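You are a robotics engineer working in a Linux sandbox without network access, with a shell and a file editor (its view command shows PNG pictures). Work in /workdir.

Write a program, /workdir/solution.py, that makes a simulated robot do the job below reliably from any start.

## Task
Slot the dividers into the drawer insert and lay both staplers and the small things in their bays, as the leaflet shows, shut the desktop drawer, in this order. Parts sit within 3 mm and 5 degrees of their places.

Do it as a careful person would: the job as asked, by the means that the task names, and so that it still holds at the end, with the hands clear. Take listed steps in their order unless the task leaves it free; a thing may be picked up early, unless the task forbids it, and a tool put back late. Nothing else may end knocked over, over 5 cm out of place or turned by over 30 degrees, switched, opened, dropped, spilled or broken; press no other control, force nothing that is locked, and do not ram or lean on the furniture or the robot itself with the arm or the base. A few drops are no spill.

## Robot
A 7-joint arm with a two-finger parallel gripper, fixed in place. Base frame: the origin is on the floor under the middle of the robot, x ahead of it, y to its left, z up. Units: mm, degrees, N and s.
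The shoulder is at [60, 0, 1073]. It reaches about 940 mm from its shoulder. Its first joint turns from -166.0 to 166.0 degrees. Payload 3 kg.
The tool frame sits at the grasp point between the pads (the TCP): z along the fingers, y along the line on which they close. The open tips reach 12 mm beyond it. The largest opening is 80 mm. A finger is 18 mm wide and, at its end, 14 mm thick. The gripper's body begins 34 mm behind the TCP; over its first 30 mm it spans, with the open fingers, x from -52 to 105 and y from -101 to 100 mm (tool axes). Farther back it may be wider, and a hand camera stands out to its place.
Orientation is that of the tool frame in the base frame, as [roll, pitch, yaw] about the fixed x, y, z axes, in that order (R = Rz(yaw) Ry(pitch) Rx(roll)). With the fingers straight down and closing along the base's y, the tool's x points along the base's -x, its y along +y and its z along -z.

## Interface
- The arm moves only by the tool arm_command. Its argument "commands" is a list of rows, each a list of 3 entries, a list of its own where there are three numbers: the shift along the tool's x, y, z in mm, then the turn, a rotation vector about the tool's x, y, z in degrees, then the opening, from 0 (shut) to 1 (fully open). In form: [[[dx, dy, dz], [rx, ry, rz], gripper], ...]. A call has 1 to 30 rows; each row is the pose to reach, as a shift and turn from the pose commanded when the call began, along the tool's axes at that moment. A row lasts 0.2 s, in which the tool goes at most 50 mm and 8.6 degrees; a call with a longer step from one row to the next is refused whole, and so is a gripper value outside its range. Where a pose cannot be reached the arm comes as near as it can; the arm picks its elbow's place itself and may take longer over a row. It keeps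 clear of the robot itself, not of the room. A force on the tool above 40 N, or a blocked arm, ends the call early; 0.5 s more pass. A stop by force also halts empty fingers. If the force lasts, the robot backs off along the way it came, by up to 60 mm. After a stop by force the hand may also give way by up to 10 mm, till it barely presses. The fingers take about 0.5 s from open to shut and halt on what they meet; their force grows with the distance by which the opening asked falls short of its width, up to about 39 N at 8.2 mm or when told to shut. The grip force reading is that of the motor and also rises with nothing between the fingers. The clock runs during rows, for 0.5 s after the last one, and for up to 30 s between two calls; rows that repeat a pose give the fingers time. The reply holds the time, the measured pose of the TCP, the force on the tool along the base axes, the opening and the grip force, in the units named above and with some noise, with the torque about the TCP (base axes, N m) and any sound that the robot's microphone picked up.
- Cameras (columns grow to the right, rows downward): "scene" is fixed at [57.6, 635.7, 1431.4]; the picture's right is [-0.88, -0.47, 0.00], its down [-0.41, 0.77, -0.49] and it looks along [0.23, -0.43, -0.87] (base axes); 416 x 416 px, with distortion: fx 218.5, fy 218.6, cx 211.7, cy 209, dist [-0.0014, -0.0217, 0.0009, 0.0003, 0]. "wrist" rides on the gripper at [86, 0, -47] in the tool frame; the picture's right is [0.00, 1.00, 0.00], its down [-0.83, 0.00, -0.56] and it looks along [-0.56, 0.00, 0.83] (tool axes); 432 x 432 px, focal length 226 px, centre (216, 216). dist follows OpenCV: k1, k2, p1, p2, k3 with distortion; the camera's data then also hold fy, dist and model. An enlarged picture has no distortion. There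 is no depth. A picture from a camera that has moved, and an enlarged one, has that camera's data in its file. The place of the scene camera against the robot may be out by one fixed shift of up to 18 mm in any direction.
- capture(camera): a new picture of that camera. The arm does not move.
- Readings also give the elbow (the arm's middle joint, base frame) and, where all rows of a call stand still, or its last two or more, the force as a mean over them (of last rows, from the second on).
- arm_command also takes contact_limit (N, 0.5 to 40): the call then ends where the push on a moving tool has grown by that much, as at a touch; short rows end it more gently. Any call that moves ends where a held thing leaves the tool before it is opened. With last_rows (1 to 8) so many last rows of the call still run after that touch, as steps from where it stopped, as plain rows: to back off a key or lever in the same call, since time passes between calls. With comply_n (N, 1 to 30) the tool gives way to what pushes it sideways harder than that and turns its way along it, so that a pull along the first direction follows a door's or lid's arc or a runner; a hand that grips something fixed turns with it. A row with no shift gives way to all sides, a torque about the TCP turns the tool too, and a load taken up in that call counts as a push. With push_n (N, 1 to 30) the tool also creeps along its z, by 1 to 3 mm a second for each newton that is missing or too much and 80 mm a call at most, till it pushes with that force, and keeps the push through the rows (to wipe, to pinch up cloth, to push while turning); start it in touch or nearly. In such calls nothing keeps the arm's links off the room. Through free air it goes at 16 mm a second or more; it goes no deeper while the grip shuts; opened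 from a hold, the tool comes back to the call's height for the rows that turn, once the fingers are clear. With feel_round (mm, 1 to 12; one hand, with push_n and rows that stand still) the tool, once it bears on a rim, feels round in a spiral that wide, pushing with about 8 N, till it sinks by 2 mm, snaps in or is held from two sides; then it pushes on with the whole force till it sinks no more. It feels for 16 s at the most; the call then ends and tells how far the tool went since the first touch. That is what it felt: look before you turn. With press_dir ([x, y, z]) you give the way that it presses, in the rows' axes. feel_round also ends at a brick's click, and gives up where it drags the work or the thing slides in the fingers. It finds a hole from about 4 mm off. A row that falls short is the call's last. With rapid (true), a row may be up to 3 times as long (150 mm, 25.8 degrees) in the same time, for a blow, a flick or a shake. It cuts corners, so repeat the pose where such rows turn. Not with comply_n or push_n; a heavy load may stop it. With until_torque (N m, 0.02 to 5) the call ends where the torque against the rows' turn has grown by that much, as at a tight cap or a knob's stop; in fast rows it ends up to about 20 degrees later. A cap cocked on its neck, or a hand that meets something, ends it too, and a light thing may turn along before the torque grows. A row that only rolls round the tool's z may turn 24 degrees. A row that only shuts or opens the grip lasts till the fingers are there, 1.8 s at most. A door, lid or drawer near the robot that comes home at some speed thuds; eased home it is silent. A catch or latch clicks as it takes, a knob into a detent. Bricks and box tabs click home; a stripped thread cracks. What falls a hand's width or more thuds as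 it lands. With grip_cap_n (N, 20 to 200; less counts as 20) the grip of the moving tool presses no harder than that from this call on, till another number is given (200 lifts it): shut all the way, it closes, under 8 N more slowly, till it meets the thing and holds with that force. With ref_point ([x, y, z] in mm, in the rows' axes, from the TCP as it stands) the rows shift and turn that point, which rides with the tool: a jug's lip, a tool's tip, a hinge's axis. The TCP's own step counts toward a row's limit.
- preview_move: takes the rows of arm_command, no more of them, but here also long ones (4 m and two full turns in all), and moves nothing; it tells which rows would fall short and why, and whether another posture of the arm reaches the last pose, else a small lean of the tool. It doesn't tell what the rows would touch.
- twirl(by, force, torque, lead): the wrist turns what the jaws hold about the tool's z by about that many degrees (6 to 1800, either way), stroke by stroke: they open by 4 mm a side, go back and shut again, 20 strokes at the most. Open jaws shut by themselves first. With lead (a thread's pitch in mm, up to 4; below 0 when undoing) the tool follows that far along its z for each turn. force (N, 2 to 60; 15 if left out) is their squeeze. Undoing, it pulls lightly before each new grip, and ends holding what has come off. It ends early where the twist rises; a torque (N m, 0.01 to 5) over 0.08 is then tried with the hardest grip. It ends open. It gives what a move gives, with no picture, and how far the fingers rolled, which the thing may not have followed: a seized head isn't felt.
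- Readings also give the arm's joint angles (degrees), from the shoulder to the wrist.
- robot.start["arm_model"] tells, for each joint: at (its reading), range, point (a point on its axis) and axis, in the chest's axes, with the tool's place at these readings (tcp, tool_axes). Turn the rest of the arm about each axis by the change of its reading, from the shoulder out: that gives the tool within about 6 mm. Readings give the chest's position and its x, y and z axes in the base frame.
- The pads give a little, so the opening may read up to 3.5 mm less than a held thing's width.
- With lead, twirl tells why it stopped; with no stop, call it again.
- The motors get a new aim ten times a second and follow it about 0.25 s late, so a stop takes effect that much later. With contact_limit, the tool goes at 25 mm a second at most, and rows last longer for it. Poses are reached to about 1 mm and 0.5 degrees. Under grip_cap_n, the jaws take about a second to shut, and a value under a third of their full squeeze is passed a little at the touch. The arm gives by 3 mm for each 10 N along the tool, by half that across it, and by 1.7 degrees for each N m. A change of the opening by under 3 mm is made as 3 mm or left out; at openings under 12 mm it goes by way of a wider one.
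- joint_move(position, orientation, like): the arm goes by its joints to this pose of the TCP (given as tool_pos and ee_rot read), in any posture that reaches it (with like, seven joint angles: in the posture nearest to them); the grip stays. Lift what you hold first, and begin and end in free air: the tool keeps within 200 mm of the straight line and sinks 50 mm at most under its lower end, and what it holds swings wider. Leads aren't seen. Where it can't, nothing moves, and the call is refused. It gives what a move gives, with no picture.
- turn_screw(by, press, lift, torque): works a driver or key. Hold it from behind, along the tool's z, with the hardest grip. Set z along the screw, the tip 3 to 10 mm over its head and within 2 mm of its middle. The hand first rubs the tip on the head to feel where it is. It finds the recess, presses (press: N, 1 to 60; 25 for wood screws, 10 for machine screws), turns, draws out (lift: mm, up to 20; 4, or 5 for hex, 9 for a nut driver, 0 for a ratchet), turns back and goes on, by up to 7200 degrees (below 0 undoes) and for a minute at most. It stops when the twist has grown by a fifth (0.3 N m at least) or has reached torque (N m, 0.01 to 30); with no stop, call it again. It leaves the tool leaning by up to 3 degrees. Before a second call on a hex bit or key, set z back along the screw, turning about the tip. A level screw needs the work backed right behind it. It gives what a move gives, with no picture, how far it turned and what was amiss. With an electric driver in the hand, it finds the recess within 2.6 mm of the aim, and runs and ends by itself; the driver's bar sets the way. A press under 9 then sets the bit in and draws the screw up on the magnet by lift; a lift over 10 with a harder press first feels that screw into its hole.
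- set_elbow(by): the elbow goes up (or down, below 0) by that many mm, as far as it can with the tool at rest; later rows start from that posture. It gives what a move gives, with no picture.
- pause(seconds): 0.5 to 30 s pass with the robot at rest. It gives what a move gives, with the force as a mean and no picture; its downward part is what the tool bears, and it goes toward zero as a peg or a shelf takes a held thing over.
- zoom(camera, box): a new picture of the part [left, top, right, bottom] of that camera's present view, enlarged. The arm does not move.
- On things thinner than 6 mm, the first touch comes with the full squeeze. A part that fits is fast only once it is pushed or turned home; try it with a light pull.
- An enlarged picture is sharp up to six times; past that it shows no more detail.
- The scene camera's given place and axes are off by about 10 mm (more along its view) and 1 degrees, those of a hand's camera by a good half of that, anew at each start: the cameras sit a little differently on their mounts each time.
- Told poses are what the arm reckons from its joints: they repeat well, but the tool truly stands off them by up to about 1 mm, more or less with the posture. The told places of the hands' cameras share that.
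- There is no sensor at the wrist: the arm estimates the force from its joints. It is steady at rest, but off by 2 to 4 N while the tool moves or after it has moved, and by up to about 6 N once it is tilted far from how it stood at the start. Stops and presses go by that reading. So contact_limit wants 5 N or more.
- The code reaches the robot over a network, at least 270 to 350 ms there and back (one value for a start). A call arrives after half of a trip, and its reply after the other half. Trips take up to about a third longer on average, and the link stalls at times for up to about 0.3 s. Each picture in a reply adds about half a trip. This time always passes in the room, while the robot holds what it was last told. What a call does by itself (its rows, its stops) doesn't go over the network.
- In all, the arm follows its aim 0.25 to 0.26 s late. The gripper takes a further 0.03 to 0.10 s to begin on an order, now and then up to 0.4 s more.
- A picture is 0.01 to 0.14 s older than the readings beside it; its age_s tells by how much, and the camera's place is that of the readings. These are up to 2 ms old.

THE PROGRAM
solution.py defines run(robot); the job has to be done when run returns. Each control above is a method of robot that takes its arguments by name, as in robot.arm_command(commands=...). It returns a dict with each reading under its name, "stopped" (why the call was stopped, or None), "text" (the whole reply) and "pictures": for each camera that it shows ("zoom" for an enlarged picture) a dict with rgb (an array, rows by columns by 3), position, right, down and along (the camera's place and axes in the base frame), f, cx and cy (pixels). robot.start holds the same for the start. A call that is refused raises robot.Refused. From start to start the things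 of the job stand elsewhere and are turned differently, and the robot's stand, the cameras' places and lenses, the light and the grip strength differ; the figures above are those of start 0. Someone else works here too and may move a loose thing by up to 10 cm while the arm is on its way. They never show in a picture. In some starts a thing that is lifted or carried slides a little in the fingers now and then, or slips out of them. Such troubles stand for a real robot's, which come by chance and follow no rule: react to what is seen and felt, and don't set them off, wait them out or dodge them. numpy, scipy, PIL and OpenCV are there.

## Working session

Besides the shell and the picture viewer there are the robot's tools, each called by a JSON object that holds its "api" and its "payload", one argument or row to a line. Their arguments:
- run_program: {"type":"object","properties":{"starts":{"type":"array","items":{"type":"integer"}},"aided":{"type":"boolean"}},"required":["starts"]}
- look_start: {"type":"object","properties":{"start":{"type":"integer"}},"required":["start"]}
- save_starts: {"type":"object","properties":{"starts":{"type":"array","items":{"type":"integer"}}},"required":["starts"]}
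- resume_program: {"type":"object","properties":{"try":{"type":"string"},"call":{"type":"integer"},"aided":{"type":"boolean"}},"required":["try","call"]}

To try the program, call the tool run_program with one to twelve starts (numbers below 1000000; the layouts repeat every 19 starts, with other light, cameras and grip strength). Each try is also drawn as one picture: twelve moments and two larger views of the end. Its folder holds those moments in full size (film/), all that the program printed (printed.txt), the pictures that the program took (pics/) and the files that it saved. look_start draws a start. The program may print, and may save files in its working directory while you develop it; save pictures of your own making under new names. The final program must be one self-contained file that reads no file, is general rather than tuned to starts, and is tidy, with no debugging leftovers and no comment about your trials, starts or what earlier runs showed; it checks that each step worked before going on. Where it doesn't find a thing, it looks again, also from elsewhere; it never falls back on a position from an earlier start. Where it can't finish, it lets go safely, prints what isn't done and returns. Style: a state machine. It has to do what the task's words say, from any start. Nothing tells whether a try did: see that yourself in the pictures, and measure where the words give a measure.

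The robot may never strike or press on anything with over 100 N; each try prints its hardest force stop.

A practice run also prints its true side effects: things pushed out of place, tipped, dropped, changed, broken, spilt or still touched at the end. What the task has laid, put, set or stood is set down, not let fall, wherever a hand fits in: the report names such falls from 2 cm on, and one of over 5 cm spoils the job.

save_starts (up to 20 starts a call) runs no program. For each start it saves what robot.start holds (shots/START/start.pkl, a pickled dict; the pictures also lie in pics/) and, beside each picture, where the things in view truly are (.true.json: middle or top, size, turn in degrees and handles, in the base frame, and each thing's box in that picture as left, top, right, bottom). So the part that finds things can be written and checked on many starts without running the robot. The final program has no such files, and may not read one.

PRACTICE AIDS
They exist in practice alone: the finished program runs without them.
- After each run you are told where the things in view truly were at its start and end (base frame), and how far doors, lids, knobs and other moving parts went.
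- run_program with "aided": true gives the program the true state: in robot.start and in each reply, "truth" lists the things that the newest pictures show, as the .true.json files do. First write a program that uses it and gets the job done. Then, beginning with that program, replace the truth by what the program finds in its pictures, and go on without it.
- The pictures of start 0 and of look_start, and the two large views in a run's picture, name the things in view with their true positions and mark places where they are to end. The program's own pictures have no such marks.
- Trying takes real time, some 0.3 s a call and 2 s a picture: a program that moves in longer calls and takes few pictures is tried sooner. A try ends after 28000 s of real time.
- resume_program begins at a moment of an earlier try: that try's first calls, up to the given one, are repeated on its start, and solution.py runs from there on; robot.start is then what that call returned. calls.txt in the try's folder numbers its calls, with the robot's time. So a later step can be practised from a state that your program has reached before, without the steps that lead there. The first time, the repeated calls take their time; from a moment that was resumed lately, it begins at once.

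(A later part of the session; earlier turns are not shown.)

View /workdir/tmp/m.png

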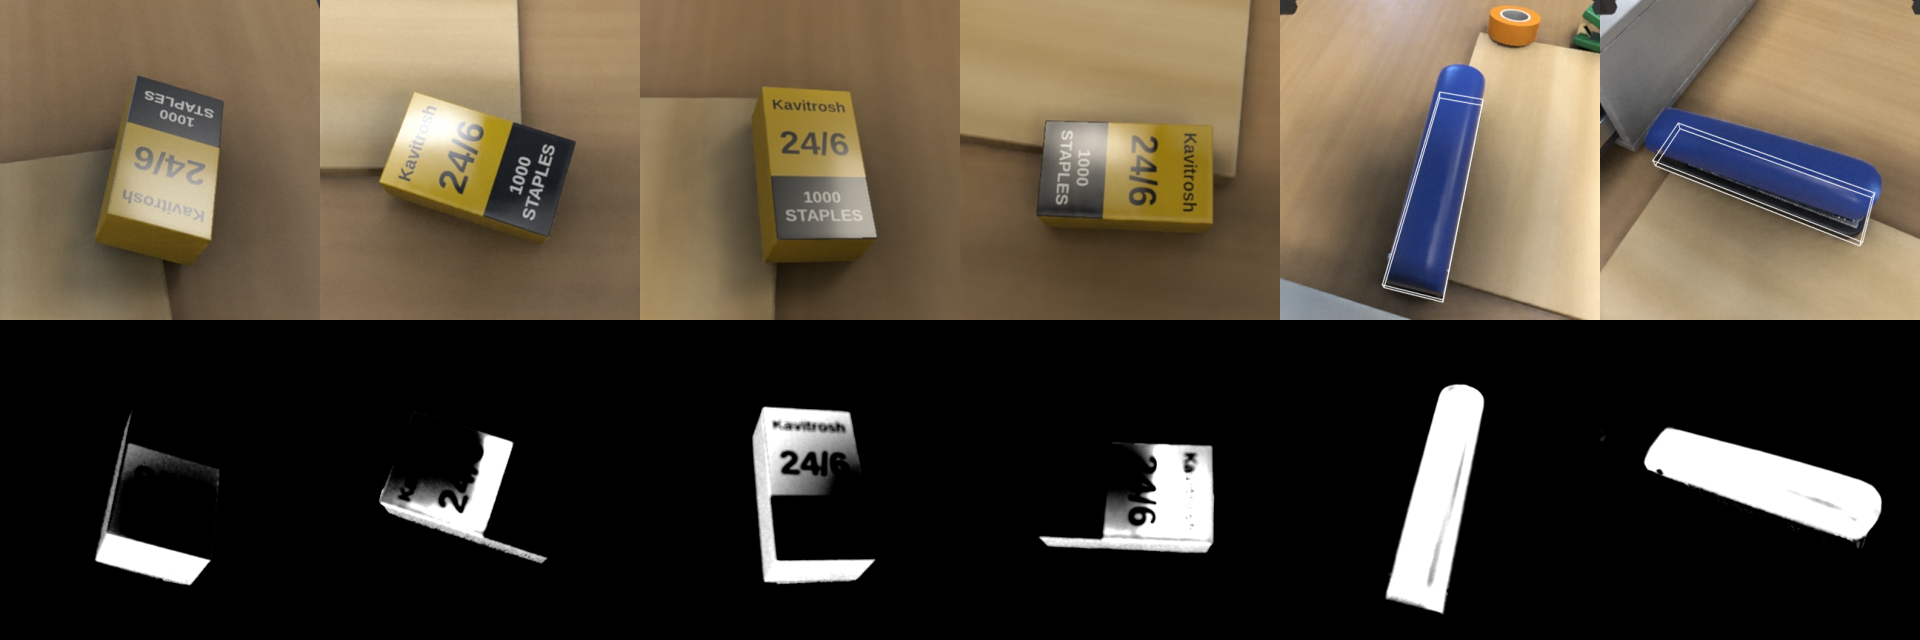

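```bash
cd /workdir; ls; ls src dev; cat src/10_geometry.py src/20_model.py
```

```text
dev
pics
runs
shots
solution.py
src
start0
tmp
dev:
ba.py
base.py
base2.py
exp_full.py
exp_head.py
exp_head2.py
ld.py
mont.py
sift_ba.py
slips.py
t.py
xsec.py

src:
10_geometry.py
20_model.py
30_vision.py
import itertools
import math
from dataclasses import dataclass, field

import cv2
import numpy as np
from scipy.spatial import ConvexHull
from scipy.spatial.transform import Rotation

# ---------------------------------------------------------------------------------------
# Geometry. A pose is a 4x4 matrix; a box is the 4x4 matrix that maps the cube [-1, 1]^3
# onto it. Lengths are in mm, angles in degrees.
# ---------------------------------------------------------------------------------------

inv = np.linalg.inv
norm = np.linalg.norm
UP = np.array([0.0, 0.0, 1.0])
CUBE = np.array(list(itertools.product((-1.0, 1.0), repeat=3)))
NO_BOXES = np.zeros((0, 4, 4))


def pose(rotation, position):
    out = np.eye(4)
    out[:3, :3], out[:3, 3] = rotation, position
    return out


def shift(x=0.0, y=0.0, z=0.0):
    return pose(np.eye(3), (x, y, z))


def turn(axes, angles):
    return pose(Rotation.from_euler(axes, angles, degrees=True).as_matrix(), 0.0)


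def twist(values):
    """Poses from rows of shift and rotation vector."""
    values = np.array(values, float)
    out = np.zeros(values.shape[:-1] + (4, 4))
    out[..., :3, :3] = Rotation.from_rotvec(values[..., 3:], degrees=True).as_matrix()
    out[..., :3, 3], out[..., 3, 3] = values[..., :3], 1.0
    return out


def rotvec(frame):
    return Rotation.from_matrix(frame[:3, :3]).as_rotvec(degrees=True)


def apply(frame, points):
    moved = np.asarray(points, float) @ np.swapaxes(frame[..., :3, :3], -1, -2)
    return moved + (frame[..., None, :3, 3] if np.ndim(points) > 1 else frame[..., :3, 3])


def unit(vectors):
    return vectors / np.maximum(norm(vectors, axis=-1, keepdims=True), 1e-9)


def wrap(angle):
    return (angle + 180.0) % 360.0 - 180.0


def bearing(vector):
    return np.degrees(np.arctan2(vector[..., 1], vector[..., 0]))


def angle_between(a, b):
    return math.degrees(math.acos(np.clip(unit(a) @ unit(b), -1.0, 1.0)))


def down(heading, pitch=0.0, roll=0.0):
    """Fingers down, camera looking towards heading; pitch swings the fingers that way."""
    return turn("ZXY", (heading, roll, 180.0 - pitch))


def box(x0, x1, y0, y1, z0, z1):
    low, high = np.array([x0, y0, z0], float), np.array([x1, y1, z1], float)
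    return pose(np.diag(abs(high - low) / 2), (low + high) / 2)


def block(x, y, z):
    return box(-x / 2, x / 2, -y / 2, y / 2, -z / 2, z / 2)


def gaps(movers, fixed, far=12.0):
    """Distance (a lower bound, at most far; below 0 inside) of each mover to the fixed boxes."""
    flat = movers.reshape(-1, 4, 4)
    out = np.full(len(flat), far)
    for other in fixed:
        sides = unit(other[:3, :3].T)
        apart = flat[:, :3, 3] - other[:3, 3]
        rough = (abs(apart @ sides.T) - abs(sides @ flat[:, :3, :3]).sum(-1)
                 - norm(other[:3, :3], axis=0)).max(1)
        near = np.flatnonzero(rough < out)
        if not len(near):
            continue
        spans = flat[near, :3, :3]
        own = unit(spans.transpose(0, 2, 1))
        crossed = np.cross(own[:, :, None], sides).reshape(-1, 9, 3) + 1e-6 * sides[0]
        axes = np.concatenate([own, unit(crossed)], axis=1)
        fine = (abs(axes @ apart[near, :, None])[..., 0] - abs(axes @ spans).sum(-1)
                - abs(axes @ other[:3, :3]).sum(-1)).max(1)
        out[near] = np.minimum(out[near], np.maximum(rough[near], fine))
    return out.reshape(movers.shape[:-2])


def hidden(eye, points, boxes, slack=1.5):
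    """Which points lie behind one of the boxes as seen from eye."""
    if not len(boxes):
        return np.zeros(len(points), bool)
    into = inv(boxes)
    start = apply(into, eye)[:, None]
    run = apply(into, points + slack * unit(eye - points)) - start + 1e-9
    first, second = (-1 - start) / run, (1 - start) / run
    enter, leave = np.minimum(first, second).max(-1), np.maximum(first, second).min(-1)
    return ((enter < leave) & (enter < 1) & (enter > 0)).any(0)


# ---------------------------------------------------------------------------------------
# The shapes of the hand, the furniture and the parts. Furniture frames have their origin on
# the floor, x to the right and y to the back.
# ---------------------------------------------------------------------------------------

TIP = 12.0
DESK_TOP, BASE_TOP, POST_TOP, FLOOR, RIM, UNIT_TOP = 740.0, 748.0, 760.0, 763.0, 793.0, 844.0
INNER_X, INNER_Y = 143.0, 93.0
SLOTS = (-72.0, -2.0, 70.0)


def hand_boxes(opening):
    """Both pads, the rest of the fingers, then body, wrist and camera, in the tool frame."""
    layers = ((9.0, 15.2, -6.5, TIP), (10.0, 17.5, -11.0, -6.5),
              (10.5, 21.0, -17.0, -11.0), (10.5, 26.5, -34.0, -17.0))
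    fingers = [box(-wide, wide, side * opening / 2, side * (opening / 2 + thick), z0, z1)
               for wide, thick, z0, z1 in layers for side in (-1, 1)]
    return np.array(fingers + [
        box(-23, 23, -101, 101, -42, -34), box(-31, 31, -103, 103, -105, -42),
        box(-52, -28, -16, 16, -95, -34), box(-50, 50, -50, 50, -260, -105),
        box(70, 106, -24, 24, -80, -37)])


def walls(x, y, thick, z0, z1):
    return [b for s in (-1, 1) for b in (
        box(s * x, s * (x + thick), -y - thick, y + thick, z0, z1),
        box(-x, x, s * y, s * (y + thick), z0, z1))]


def loop(x0, x1, y0, y1, z):
    """Directed edges round a level rectangle that is lighter than what surrounds it."""
    corners = np.array([(x0, y0, z), (x1, y0, z), (x1, y1, z), (x0, y1, z)], float)
    return np.stack([corners, np.roll(corners, -1, 0)], axis=1)


UNIT_BOXES = np.array([box(-165, 165, 96, 320, DESK_TOP, UNIT_TOP)])
DRAWER_BOXES = np.array(walls(148, 98, 5, DESK_TOP, 796) + [
    box(-162, 162, -121, -105, DESK_TOP, 841), box(-56, 56, -146, -121, 796, 808)])
INSERT_BOXES = np.array(
    walls(INNER_X, INNER_Y, 3, FLOOR, RIM) + [box(-146, 146, -96, 96, DESK_TOP, FLOOR)]
    + [box(x - 5.6, x + 5.6, s * 86, s * INNER_Y, FLOOR, RIM) for x in SLOTS for s in (-1, 1)]
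    + [box(136, INNER_X, -5.6, 5.6, FLOOR, RIM)])


def solid(points):
    """Mesh of a convex body: for each edge its two ends and the normals to its left and right."""
    hull = ConvexHull(points)
    sides = {}
    for corners, normal in zip(hull.simplices, hull.equations[:, :3]):
        a, b, c = points[corners]
        order = corners if np.cross(b - a, c - a) @ normal > 0 else corners[::-1]
        sides.update({(i, j): normal for i, j in zip(order, np.roll(order, -1))})
    return np.array([(points[i], points[j], normal, sides[j, i]) for (i, j), normal in sides.items()
                     if i < j and normal @ sides[j, i] < 0.99999])


def patch(corners):
    """Mesh of a flat patch of another colour; its corners run clockwise as seen from outside."""
    corners = np.array(corners, float)
    normal = unit(np.cross(corners[2] - corners[1], corners[1] - corners[0]))
    return np.array([(a, b, normal, np.zeros(3)) for a, b in zip(corners, np.roll(corners, -1, 0))])


def circle(radius, z, count):
    angles = np.arange(count) * 2 * math.pi / count
    return np.c_[radius * np.cos(angles), radius * np.sin(angles), np.full(count, z)]


def shell(sections, profile):
    """Points of a cover from cross-sections (y, half width, bottom, top) of one profile."""
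    return np.array([(side * across * half, y, low + up * (high - low))
                     for y, half, low, high in sections for across, up in profile for side in (-1, 1)])


def prism(half, outline):
    return np.array([(side * half, y, z) for y, z in outline for side in (-1, 1)], float)


@dataclass(eq=False)
class Part:
    """A thing to fit: x across, y along, z up from its middle. place is in the insert's frame."""
    name: str
    kind: str
    colour: str
    size: tuple
    mesh: np.ndarray
    place: np.ndarray
    twins: tuple = (np.eye(4),)
    pose: np.ndarray = None

    @property
    def box(self):
        return block(*self.size)


def make_parts():
    """The parts in the order of the leaflet's steps, each with the place that it shows."""
    def divider(name, length, place, twins):
        size = (4, length, 36)
        return Part(name, "divider", "cream", size, solid(CUBE * size / 2), shift(z=FLOOR + 18) @ place, twins)

    def thing(name, kind, size, mesh, place, twins=(np.eye(4),)):
        return Part(name, kind, name.split()[0], size, mesh, shift(z=FLOOR + size[2] / 2) @ place, twins)

    cover = solid(shell(
        [(-76.5, 15, -4, 7), (-72.5, 15, -3, 13), (-33, 15.3, -0.3, 21), (18, 16, 3.5, 26.5),
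         (58, 16.7, 7, 27.5), (67.7, 16.5, 9, 23.3), (72.5, 7.5, 10, 22)],
        [(1, 0), (1, 0.25), (0.9, 0.68), (0.6, 0.9), (0.2, 1)]))
    roll = np.concatenate([solid(np.vstack([circle(23.7, -9.7, 24), circle(23.7, 9.7, 24)])),
                           patch(circle(15, 9.7, 16)[::-1]), patch(circle(15, -9.7, 16))])
    wedge = solid(prism(13.3, [(-26, -16), (-26.5, 0.7), (24.7, 16.7), (26.3, -16)]))
    carton = np.concatenate([solid(CUBE * (18, 30.8, 10.7)), patch(
        [(-18, -30.8, 10.7), (-18, -8, 10.7), (18, -8, 10.7), (18, -30.8, 10.7)])])
    either_end = (np.eye(4), turn("z", 180))
    any_way = either_end + (turn("x", 180), turn("y", 180))
    all_round = tuple(turn("xz", (flip, spin)) for flip in (0, 180) for spin in range(0, 360, 15))
    return [
        divider("first plain divider", 185, shift(SLOTS[0]), any_way),
        divider("second plain divider", 185, shift(SLOTS[1]), any_way),
        divider("notched divider", 185, shift(SLOTS[2]), either_end),
        divider("short divider", 142, shift(71.5) @ turn("z", -90), (np.eye(4),)),
        thing("red stapler", "stapler", (36, 152, 51), cover, shift(-108.5) @ turn("z", 180)),
        thing("blue stapler", "stapler", (36, 152, 51), cover, shift(-37) @ turn("z", 180)),
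        thing("orange tape roll", "tape", (48, 48, 19), roll, shift(107.5, -47.5), all_round),
        thing("green staple remover", "remover", (28, 54, 35), wedge, shift(34, 47.5)),
        thing("yellow staple refill", "refill", (36, 62, 22), carton, shift(34, -47.5))]
```

```bash
cd /workdir; cat src/30_vision.py
```

```text
# ---------------------------------------------------------------------------------------
# Seeing
# ---------------------------------------------------------------------------------------

def ramp(values, low, high):
    return np.clip((values - low) / (high - low), 0.0, 1.0)


def sample(image, pixels):
    """Bilinear values at an array of pixel positions; 0 outside the image."""
    x, y = pixels[..., 0], pixels[..., 1]
    rows, columns = image.shape[:2]
    inside = (x >= 0) & (y >= 0) & (x < columns - 1) & (y < rows - 1)
    x, y = np.where(inside, x, 0.0), np.where(inside, y, 0.0)
    i, j = y.astype(int), x.astype(int)
    a, b = y - i, x - j
    return inside * ((image[i, j] * (1 - b) + image[i, j + 1] * b) * (1 - a)
                     + (image[i + 1, j] * (1 - b) + image[i + 1, j + 1] * b) * a)


@dataclass
class Lens:
    """What is learnt about a camera: its offset from the told pose, and its colour cast."""
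    mount: np.ndarray = field(default_factory=lambda: np.eye(4))
    gains: np.ndarray = field(default_factory=lambda: np.ones(3))


class View:
    """A picture with its camera, and the hand as far as it stands in the way."""

    def __init__(self, picture, lens, hand=NO_BOXES):
        axes = np.array([picture["right"], picture["down"], picture["along"]], float).T
        self.told = pose(Rotation.from_matrix(axes).as_matrix(), picture["position"])
        self.lens, self.hand, self.focal = lens, hand, float(picture["f"])
        self.centre = np.array([picture["cx"], picture["cy"]], float) - 0.5
        rgb = np.asarray(picture["rgb"], np.float32)
        if picture.get("dist") is not None:
            matrix = np.array([[self.focal, 0, self.centre[0]], [0, self.focal, self.centre[1]], UP])
            rgb = cv2.undistort(rgb, matrix, np.array(picture["dist"], float))
        self.rgb = cv2.GaussianBlur(rgb, (0, 0), 0.8)
        self.maps = {}

    @property
    def camera(self):
        return self.told @ self.lens.mount

    def pixels(self, local):
        return local[..., :2] / np.maximum(local[..., 2:], 5.0) * self.focal + self.centre

    def project(self, points):
        return self.pixels(apply(inv(self.camera), points))

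    def shows(self, points, screens=NO_BOXES, border=4):
        pixels = self.project(points)
        inside = ((pixels > border) & (pixels < np.array(self.rgb.shape[1::-1]) - 1 - border)).all(-1)
        return inside & ~hidden(self.camera[:3, 3], points, np.concatenate([self.hand, screens]))

    def map(self, kind):
        if kind not in self.maps:
            self.maps[kind] = colour_map(self.rgb * self.lens.gains.astype(np.float32), kind)
        return self.maps[kind]


def colour_map(rgb, kind):
    """How much each pixel looks like the given kind of surface, from 0 to about 1."""
    red, green, blue = np.moveaxis(rgb, -1, 0)
    light = rgb.mean(-1)
    a, b = (red - green) / (red + green + 20), (green - blue) / (green + blue + 20)
    wood = ramp(a + b, 0.10, 0.18)
    level = np.average(light, weights=wood + 1e-6)
    return {
        "light": lambda: light / 60,
        "pale": lambda: rgb.min(-1) / 80,
        "wood": lambda: wood,
        "dark": lambda: (1 - wood) * ramp(light / level, 0.95, 0.7) * (light > 1),
        "white": lambda: (1 - wood) * ramp(light / level, 1.0, 1.25),
        "cream": lambda: ramp(np.hypot(a, b), 0.11, 0.05) * ramp(light / level, 0.55, 0.85),
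        "red": lambda: ramp(a - 0.7 * np.maximum(b, 0), 0.06, 0.32),
        "blue": lambda: ramp(-b, 0.04, 0.22) * ramp(a - b, -0.1, 0.0),
        "green": lambda: ramp(np.minimum(b, 0) - a, 0.02, 0.18),
        "orange": lambda: (ramp(a + 0.6 * b, 0.22, 0.40) * ramp(a - 0.33 * b, 0.0, 0.03)
                           * ramp(b - 0.6 * a, 0.0, 0.05)),
        "yellow": lambda: ramp(b - a, 0.10, 0.32) * ramp(a - 0.42 * b, 0.0, -0.03),
    }[kind]()


def edge_samples(view, frame, edges, screens, spacing=4.0):
    """Visible points along directed edges, and the image normals towards the darker side."""
    to_camera = inv(view.camera) @ frame
    ends = view.pixels(apply(to_camera, edges))
    counts = np.clip(norm(ends[:, 1] - ends[:, 0], axis=1) / spacing, 1, 120).astype(int)
    which = np.repeat(np.arange(len(edges)), counts)
    share = np.array([(k + 0.5) / n for n in counts for k in range(n)])[:, None]
    along = (edges[:, 1] - edges[:, 0])[which]
    points = edges[which, 0] + share * along
    ahead = unit(view.pixels(apply(to_camera, points + unit(along)))
                 - view.pixels(apply(to_camera, points)))
    seen = view.shows(apply(frame, points), screens)
    return points[seen], (ahead[:, ::-1] * (-1, 1))[seen]


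def nearest_steps(image, pixels, normals, reach):
    """Offset (pixels) and strength of the best fall of the image along each normal."""
    span = int(min(reach.max(), 40)) + 2
    offsets = np.arange(-span - 1, span + 2)
    spots = pixels[:, None] + offsets[:, None] * normals[:, None]
    profile = sample(image, np.clip(spots, 0, np.array(image.shape[::-1]) - 1.01))
    fall, offsets = (profile[:, :-2] - profile[:, 2:]) / 2, offsets[1:-1]
    peak = (fall[:, 1:-1] >= fall[:, :-2]) & (fall[:, 1:-1] > fall[:, 2:])
    closeness = np.maximum(1 - (offsets[1:-1] / (reach[:, None] + 1)) ** 2, 0)
    merit = peak * fall[:, 1:-1] * closeness
    rows, best = np.arange(len(fall)), merit.argmax(1) + 1
    before, top, after = fall[rows, best - 1], fall[rows, best], fall[rows, best + 1]
    fraction = np.clip(0.5 * (after - before) / np.maximum(2 * top - before - after, 1e-6), -1, 1)
    return offsets[best] + fraction, np.where(merit.max(1) > 0, top, 0.0)


@dataclass
class Fit:
    pose: np.ndarray
    support: float = 0.0
    count: int = 0


def fit_edges(views, outline, frame, slack, reaches, screens=NO_BOXES, mount_slack=None):
    """Move frame until its outline lies on the edges in the views.

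    outline(view, frame) gives directed edges by kind of colour map. slack says how far each of
    the frame's six freedoms may be off; with mount_slack the camera's mount is adjusted as well.
    """
    lens = views[0].lens
    first_frame, first_mount = frame, lens.mount
    scale = np.r_[slack, np.zeros(6) if mount_slack is None else mount_slack]
    basis = np.diag(scale)[scale > 0]
    values = np.zeros(len(basis))

    def unpack(trial):
        change = trial @ basis
        return first_frame @ twist(change[:6]), first_mount @ twist(change[6:])

    def misses(trial, matches):
        body, mount = unpack(trial)
        return np.concatenate([
            ((view.pixels(apply(inv(view.told @ mount) @ body, points)) - found) * normals).sum(1)
            for view, points, found, normals in matches])

    for reach in reaches:
        matches, strengths, sizes = [], [], []
        for view, kind, edges in [(v, *item) for v in views for item in outline(v, frame).items()]:
            points, normals = edge_samples(view, frame, edges, screens)
            if len(points):
                local = apply(inv(view.camera) @ frame, points)
                pixels, size = view.pixels(local), local[:, 2] / view.focal
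                offset, strength = nearest_steps(
                    view.map(kind), pixels, normals, np.maximum(reach / size, 2.0))
                matches.append((view, points, pixels + offset[:, None] * normals, normals))
                strengths.append(strength)
                sizes.append(size)
        if not matches:
            return Fit(first_frame)
        trust, size = ramp(np.concatenate(strengths), 0.015, 0.05), np.concatenate(sizes)
        for spread in (reach, reach / 2, reach / 4, reach / 4):
            miss = misses(values, matches) * size
            slope = np.array([misses(values + step, matches) * size - miss
                              for step in 1e-3 * np.eye(len(values))]).T / 1e-3
            weighted = slope.T * trust / (1 + (miss / spread) ** 2) ** 2
            values -= np.linalg.solve(weighted @ slope + np.eye(len(values)), weighted @ miss + values)
        frame, lens.mount = unpack(values)
    close = abs(misses(values, matches)) * size < np.maximum(1.0, size)
    return Fit(frame, float(np.mean(close & (trust > 0.3))), len(close))


def climb(score, start, spread, rounds=10, crowd=200):
    """The pose near start with the best score, by random search that narrows round by round."""
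    chance = np.random.default_rng(0)
    mean, cover = np.zeros(6), np.diag(np.square(spread, dtype=float))
    best, best_score = mean, -np.inf
    for _ in range(rounds):
        trials = np.vstack([best, mean, chance.multivariate_normal(mean, cover, crowd)])
        scores = score(start @ twist(trials))
        elite = trials[np.argsort(-scores)[:crowd // 8]]
        best, best_score = elite[0], scores.max()
        cover = 0.15 * cover + 0.85 * (elite - mean).T @ (elite - mean) / len(elite)
        mean = elite.mean(0)
    return start @ twist(best), float(best_score)


def lattice(xs, ys, z):
    return np.array([(x, y, z) for x in xs for y in ys], float)


DRAWER_PATTERN = (
    ("dark", lattice((-145, -120, 0, 120, 145), (-75, -50, 0, 70, 93), RIM)),
    ("white", lattice((-158, -130, 0, 130, 158), (103, 130, 210, 300), UNIT_TOP)),
    ("wood", np.vstack([lattice((-150, -75, 0, 75, 150), (-113,), 841),
                        lattice((-185, 185), (-90, -30, 30), RIM),
                        lattice((-215, 215), (150, 250), UNIT_TOP)])))


def spot_drawer(view):
    """Rough pose of the open drawer, a dark tray before a white unit on wood, and its score."""
    def score(frames):
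        to_camera = inv(view.camera) @ frames
        return np.prod([sample(view.map(kind), view.pixels(apply(to_camera, points))).mean(-1)
                        for kind, points in DRAWER_PATTERN], axis=0)

    places = [(x, y) for x in range(-300, 901, 25) for y in range(-900, 901, 25)
              if 300 < math.hypot(x, y) < 950]
    frames = [twist([(x, y, 0, 0, 0, yaw) for x, y in places]) for yaw in range(0, 360, 10)]
    tops = np.array([group[score(group).argmax()] for group in frames])
    return max((climb(score, top, (15, 15, 0, 0, 0, 5)) for top in tops[np.argsort(-score(tops))[:3]]),
               key=lambda found: found[1])


def insert_outline(view, frame):
    """The floor and the rim of the insert, both lighter than the walls between them."""
    floor = loop(-INNER_X, INNER_X, -INNER_Y, INNER_Y, FLOOR)
    rim = loop(-INNER_X, INNER_X, -INNER_Y, INNER_Y, RIM)[:, ::-1]
    eye = apply(inv(frame), view.camera[:3, 3])
    inward = np.cross(UP, unit(floor[:, 1] - floor[:, 0]))
    facing = ((eye - floor[:, 0]) * inward).sum(1) > 0.12 * (eye[2] - FLOOR)
    return {"light": np.concatenate([floor[facing], rim[facing]])}


def unit_outline(view, frame):
    return {"white": loop(-165, 165, 96, 320, UNIT_TOP)[[0, 1, 3]]}


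def drawer_outline(view, frame):
    return {"wood": loop(-153, 153, -105, 96, 796)[[0, 1, 3], ::-1], **unit_outline(view, frame)}


def edge_sides(mesh, eye):
    """1 or -1 for the edges with the body's colour on their left or right only, else 0."""
    left, right = (eye @ mesh[:, k].T > (mesh[:, 0] * mesh[:, k]).sum(1) for k in (2, 3))
    return left.astype(int) - right


def silhouette(mesh, view, frame):
    sides = edge_sides(mesh, apply(inv(frame), view.camera[:3, 3]))
    return np.concatenate([mesh[sides > 0, :2], mesh[sides < 0, 1::-1]])


def covered(view, boxes, grow=0):
    """Mask of the pixels in which the boxes show."""
    mask = np.zeros(view.rgb.shape[:2], np.uint8)
    grid = np.array(list(itertools.product(np.linspace(-1, 1, 5), repeat=3)))
    for local in apply(inv(view.camera) @ boxes, grid):
        pixels = view.pixels(local[local[:, 2] > 10]).round().astype(np.int32)
        if len(pixels):
            cv2.fillConvexPoly(mask, cv2.convexHull(pixels), 1)
    return cv2.dilate(mask, np.ones((2 * grow + 1,) * 2)) > 0


def enclosed(mesh, view, sums, frames, samples=10):
    """For each pose the sum of an image, given as running row sums, inside the mesh's outline."""
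    to_camera = inv(view.camera) @ frames
    sides = edge_sides(mesh, inv(to_camera)[:, :3, 3])
    trial, edge = np.nonzero(sides)
    ends = view.pixels(apply(to_camera[trial], mesh[edge, :2]))
    run = ends[:, 1] - ends[:, 0]
    spots = ends[:, :1] + run[:, None] * ((np.arange(samples) + 0.5) / samples)[:, None]
    spots[..., 0] = np.clip(spots[..., 0] - 0.5, 0, sums.shape[1] - 1.01)
    return np.bincount(trial, -sides[trial, edge] * run[:, 1] * sample(sums, spots).mean(1), len(frames))


def blobs(view, part, screens):
    """Places at desk height where patches of the part's colour show, the largest first."""
    mask = (view.map(part.colour) > 0.5) & ~covered(view, np.concatenate([view.hand, screens]), 1)
    _, _, stats, centres = cv2.connectedComponentsWithStats(mask.astype(np.uint8))
    rays = np.c_[(centres - view.centre) / view.focal, np.ones(len(centres))] @ view.camera[:3, :3].T
    depths = (DESK_TOP + 30 - view.camera[2, 3]) / np.minimum(rays[:, 2], -0.05)
    areas = stats[:, cv2.CC_STAT_AREA] * (depths / view.focal) ** 2
    least = 0.08 * part.size[1] * max(part.size[0], part.size[2])
    return [view.camera[:3, 3] + depths[i] * rays[i] for i in np.argsort(-areas) if i and areas[i] > least]


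def lowest(part, frames):
    corners = part.mesh[:, 0] if part.kind in ("tape", "remover") else CUBE * part.size / 2
    return apply(frames, corners)[..., 2].min(-1)


class Match:
    """Scores poses of a part: its colour inside the outline counts for, any other against."""

    def __init__(self, part, views, near, screens):
        self.part, self.views, self.sums, self.areas = part, views, [], []
        for view in views:
            weight = (apply(inv(view.camera), near)[2] / view.focal) ** 2 / len(views)
            weight = weight * ~covered(view, np.concatenate([view.hand, screens]))
            self.sums.append(np.cumsum(weight * (2 * view.map(part.colour) - 1), axis=1))
            self.areas.append(np.cumsum(weight, axis=1))

    def total(self, images, frames):
        return sum(enclosed(self.part.mesh, view, sums, frames) for view, sums in zip(self.views, images))

    def __call__(self, frames):
        sunk = np.maximum(DESK_TOP - 1 - lowest(self.part, frames), 0)
        return self.total(self.sums, frames) - 0.3 * self.part.size[1] * sunk

    def share(self, frame):
        """How much of the visible outline is filled with the part's colour."""
        return 0.5 + 0.5 * self.total(self.sums, frame[None])[0] / (self.total(self.areas, frame[None])[0] + 50)

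    def search(self, near):
        """The best pose round near, trying each way in which the part can lie."""
        lies = {"divider": [(0, 0), (0, 55), (0, 90)], "tape": [(0, 0), (0, 60)]}.get(
            self.part.kind, [(0, 0), (0, 90), (0, -90), (0, 180)])
        found = []
        for lie in lies:
            starts = np.array([shift(*near) @ turn("xyz", (*lie, yaw)) for yaw in range(0, 360, 20)])
            offsets = twist([(*step, 0, 0, 0) for step in itertools.product((-12, 0, 12), repeat=3)])
            trials = offsets @ starts[:, None]
            scores = self(trials.reshape(-1, 4, 4)).reshape(len(starts), -1)
            first = scores.max(1).argmax()
            for k in (first, (first + 9) % 18):
                frame, _ = climb(self, trials[k, scores[k].argmax()], (6, 8, 6, 5, 8, 10), 8, 120)
                frame, score = climb(self, frame, (2, 2, 2, 3, 6, 3), 8, 120)
                found.append((score * (1 + 0.03 * frame[2, 2]), frame))
        return max(found, key=lambda pair: pair[0])[1]


def crossing(views, part, near, screens):
    """Where the lines of sight to the part's colour meet, or None if no view shows it."""
    matrix, vector, seen = 0.002 * np.eye(3), 0.002 * near, False
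    for view in views:
        spots = [spot for spot in blobs(view, part, screens) if norm(spot - near) < 130]
        if spots:
            ray = unit(spots[0] - view.camera[:3, 3])
            across = np.eye(3) - np.outer(ray, ray)
            matrix, vector, seen = matrix + across, vector + across @ spots[0], True
    return np.linalg.solve(matrix, vector) if seen else None


def part_outline(part):
    """A thing shows by its colour; of a divider the faces that look up are the lightest."""
    def outline(view, frame):
        if part.kind != "divider":
            return {part.colour: silhouette(part.mesh, view, frame)}
        lit = part.mesh.copy()
        lit[:, 2:] *= (lit[:, 2:] @ frame[2, :3] > 0.4)[..., None]
        return {"pale": silhouette(lit, view, frame)}
    return outline
```

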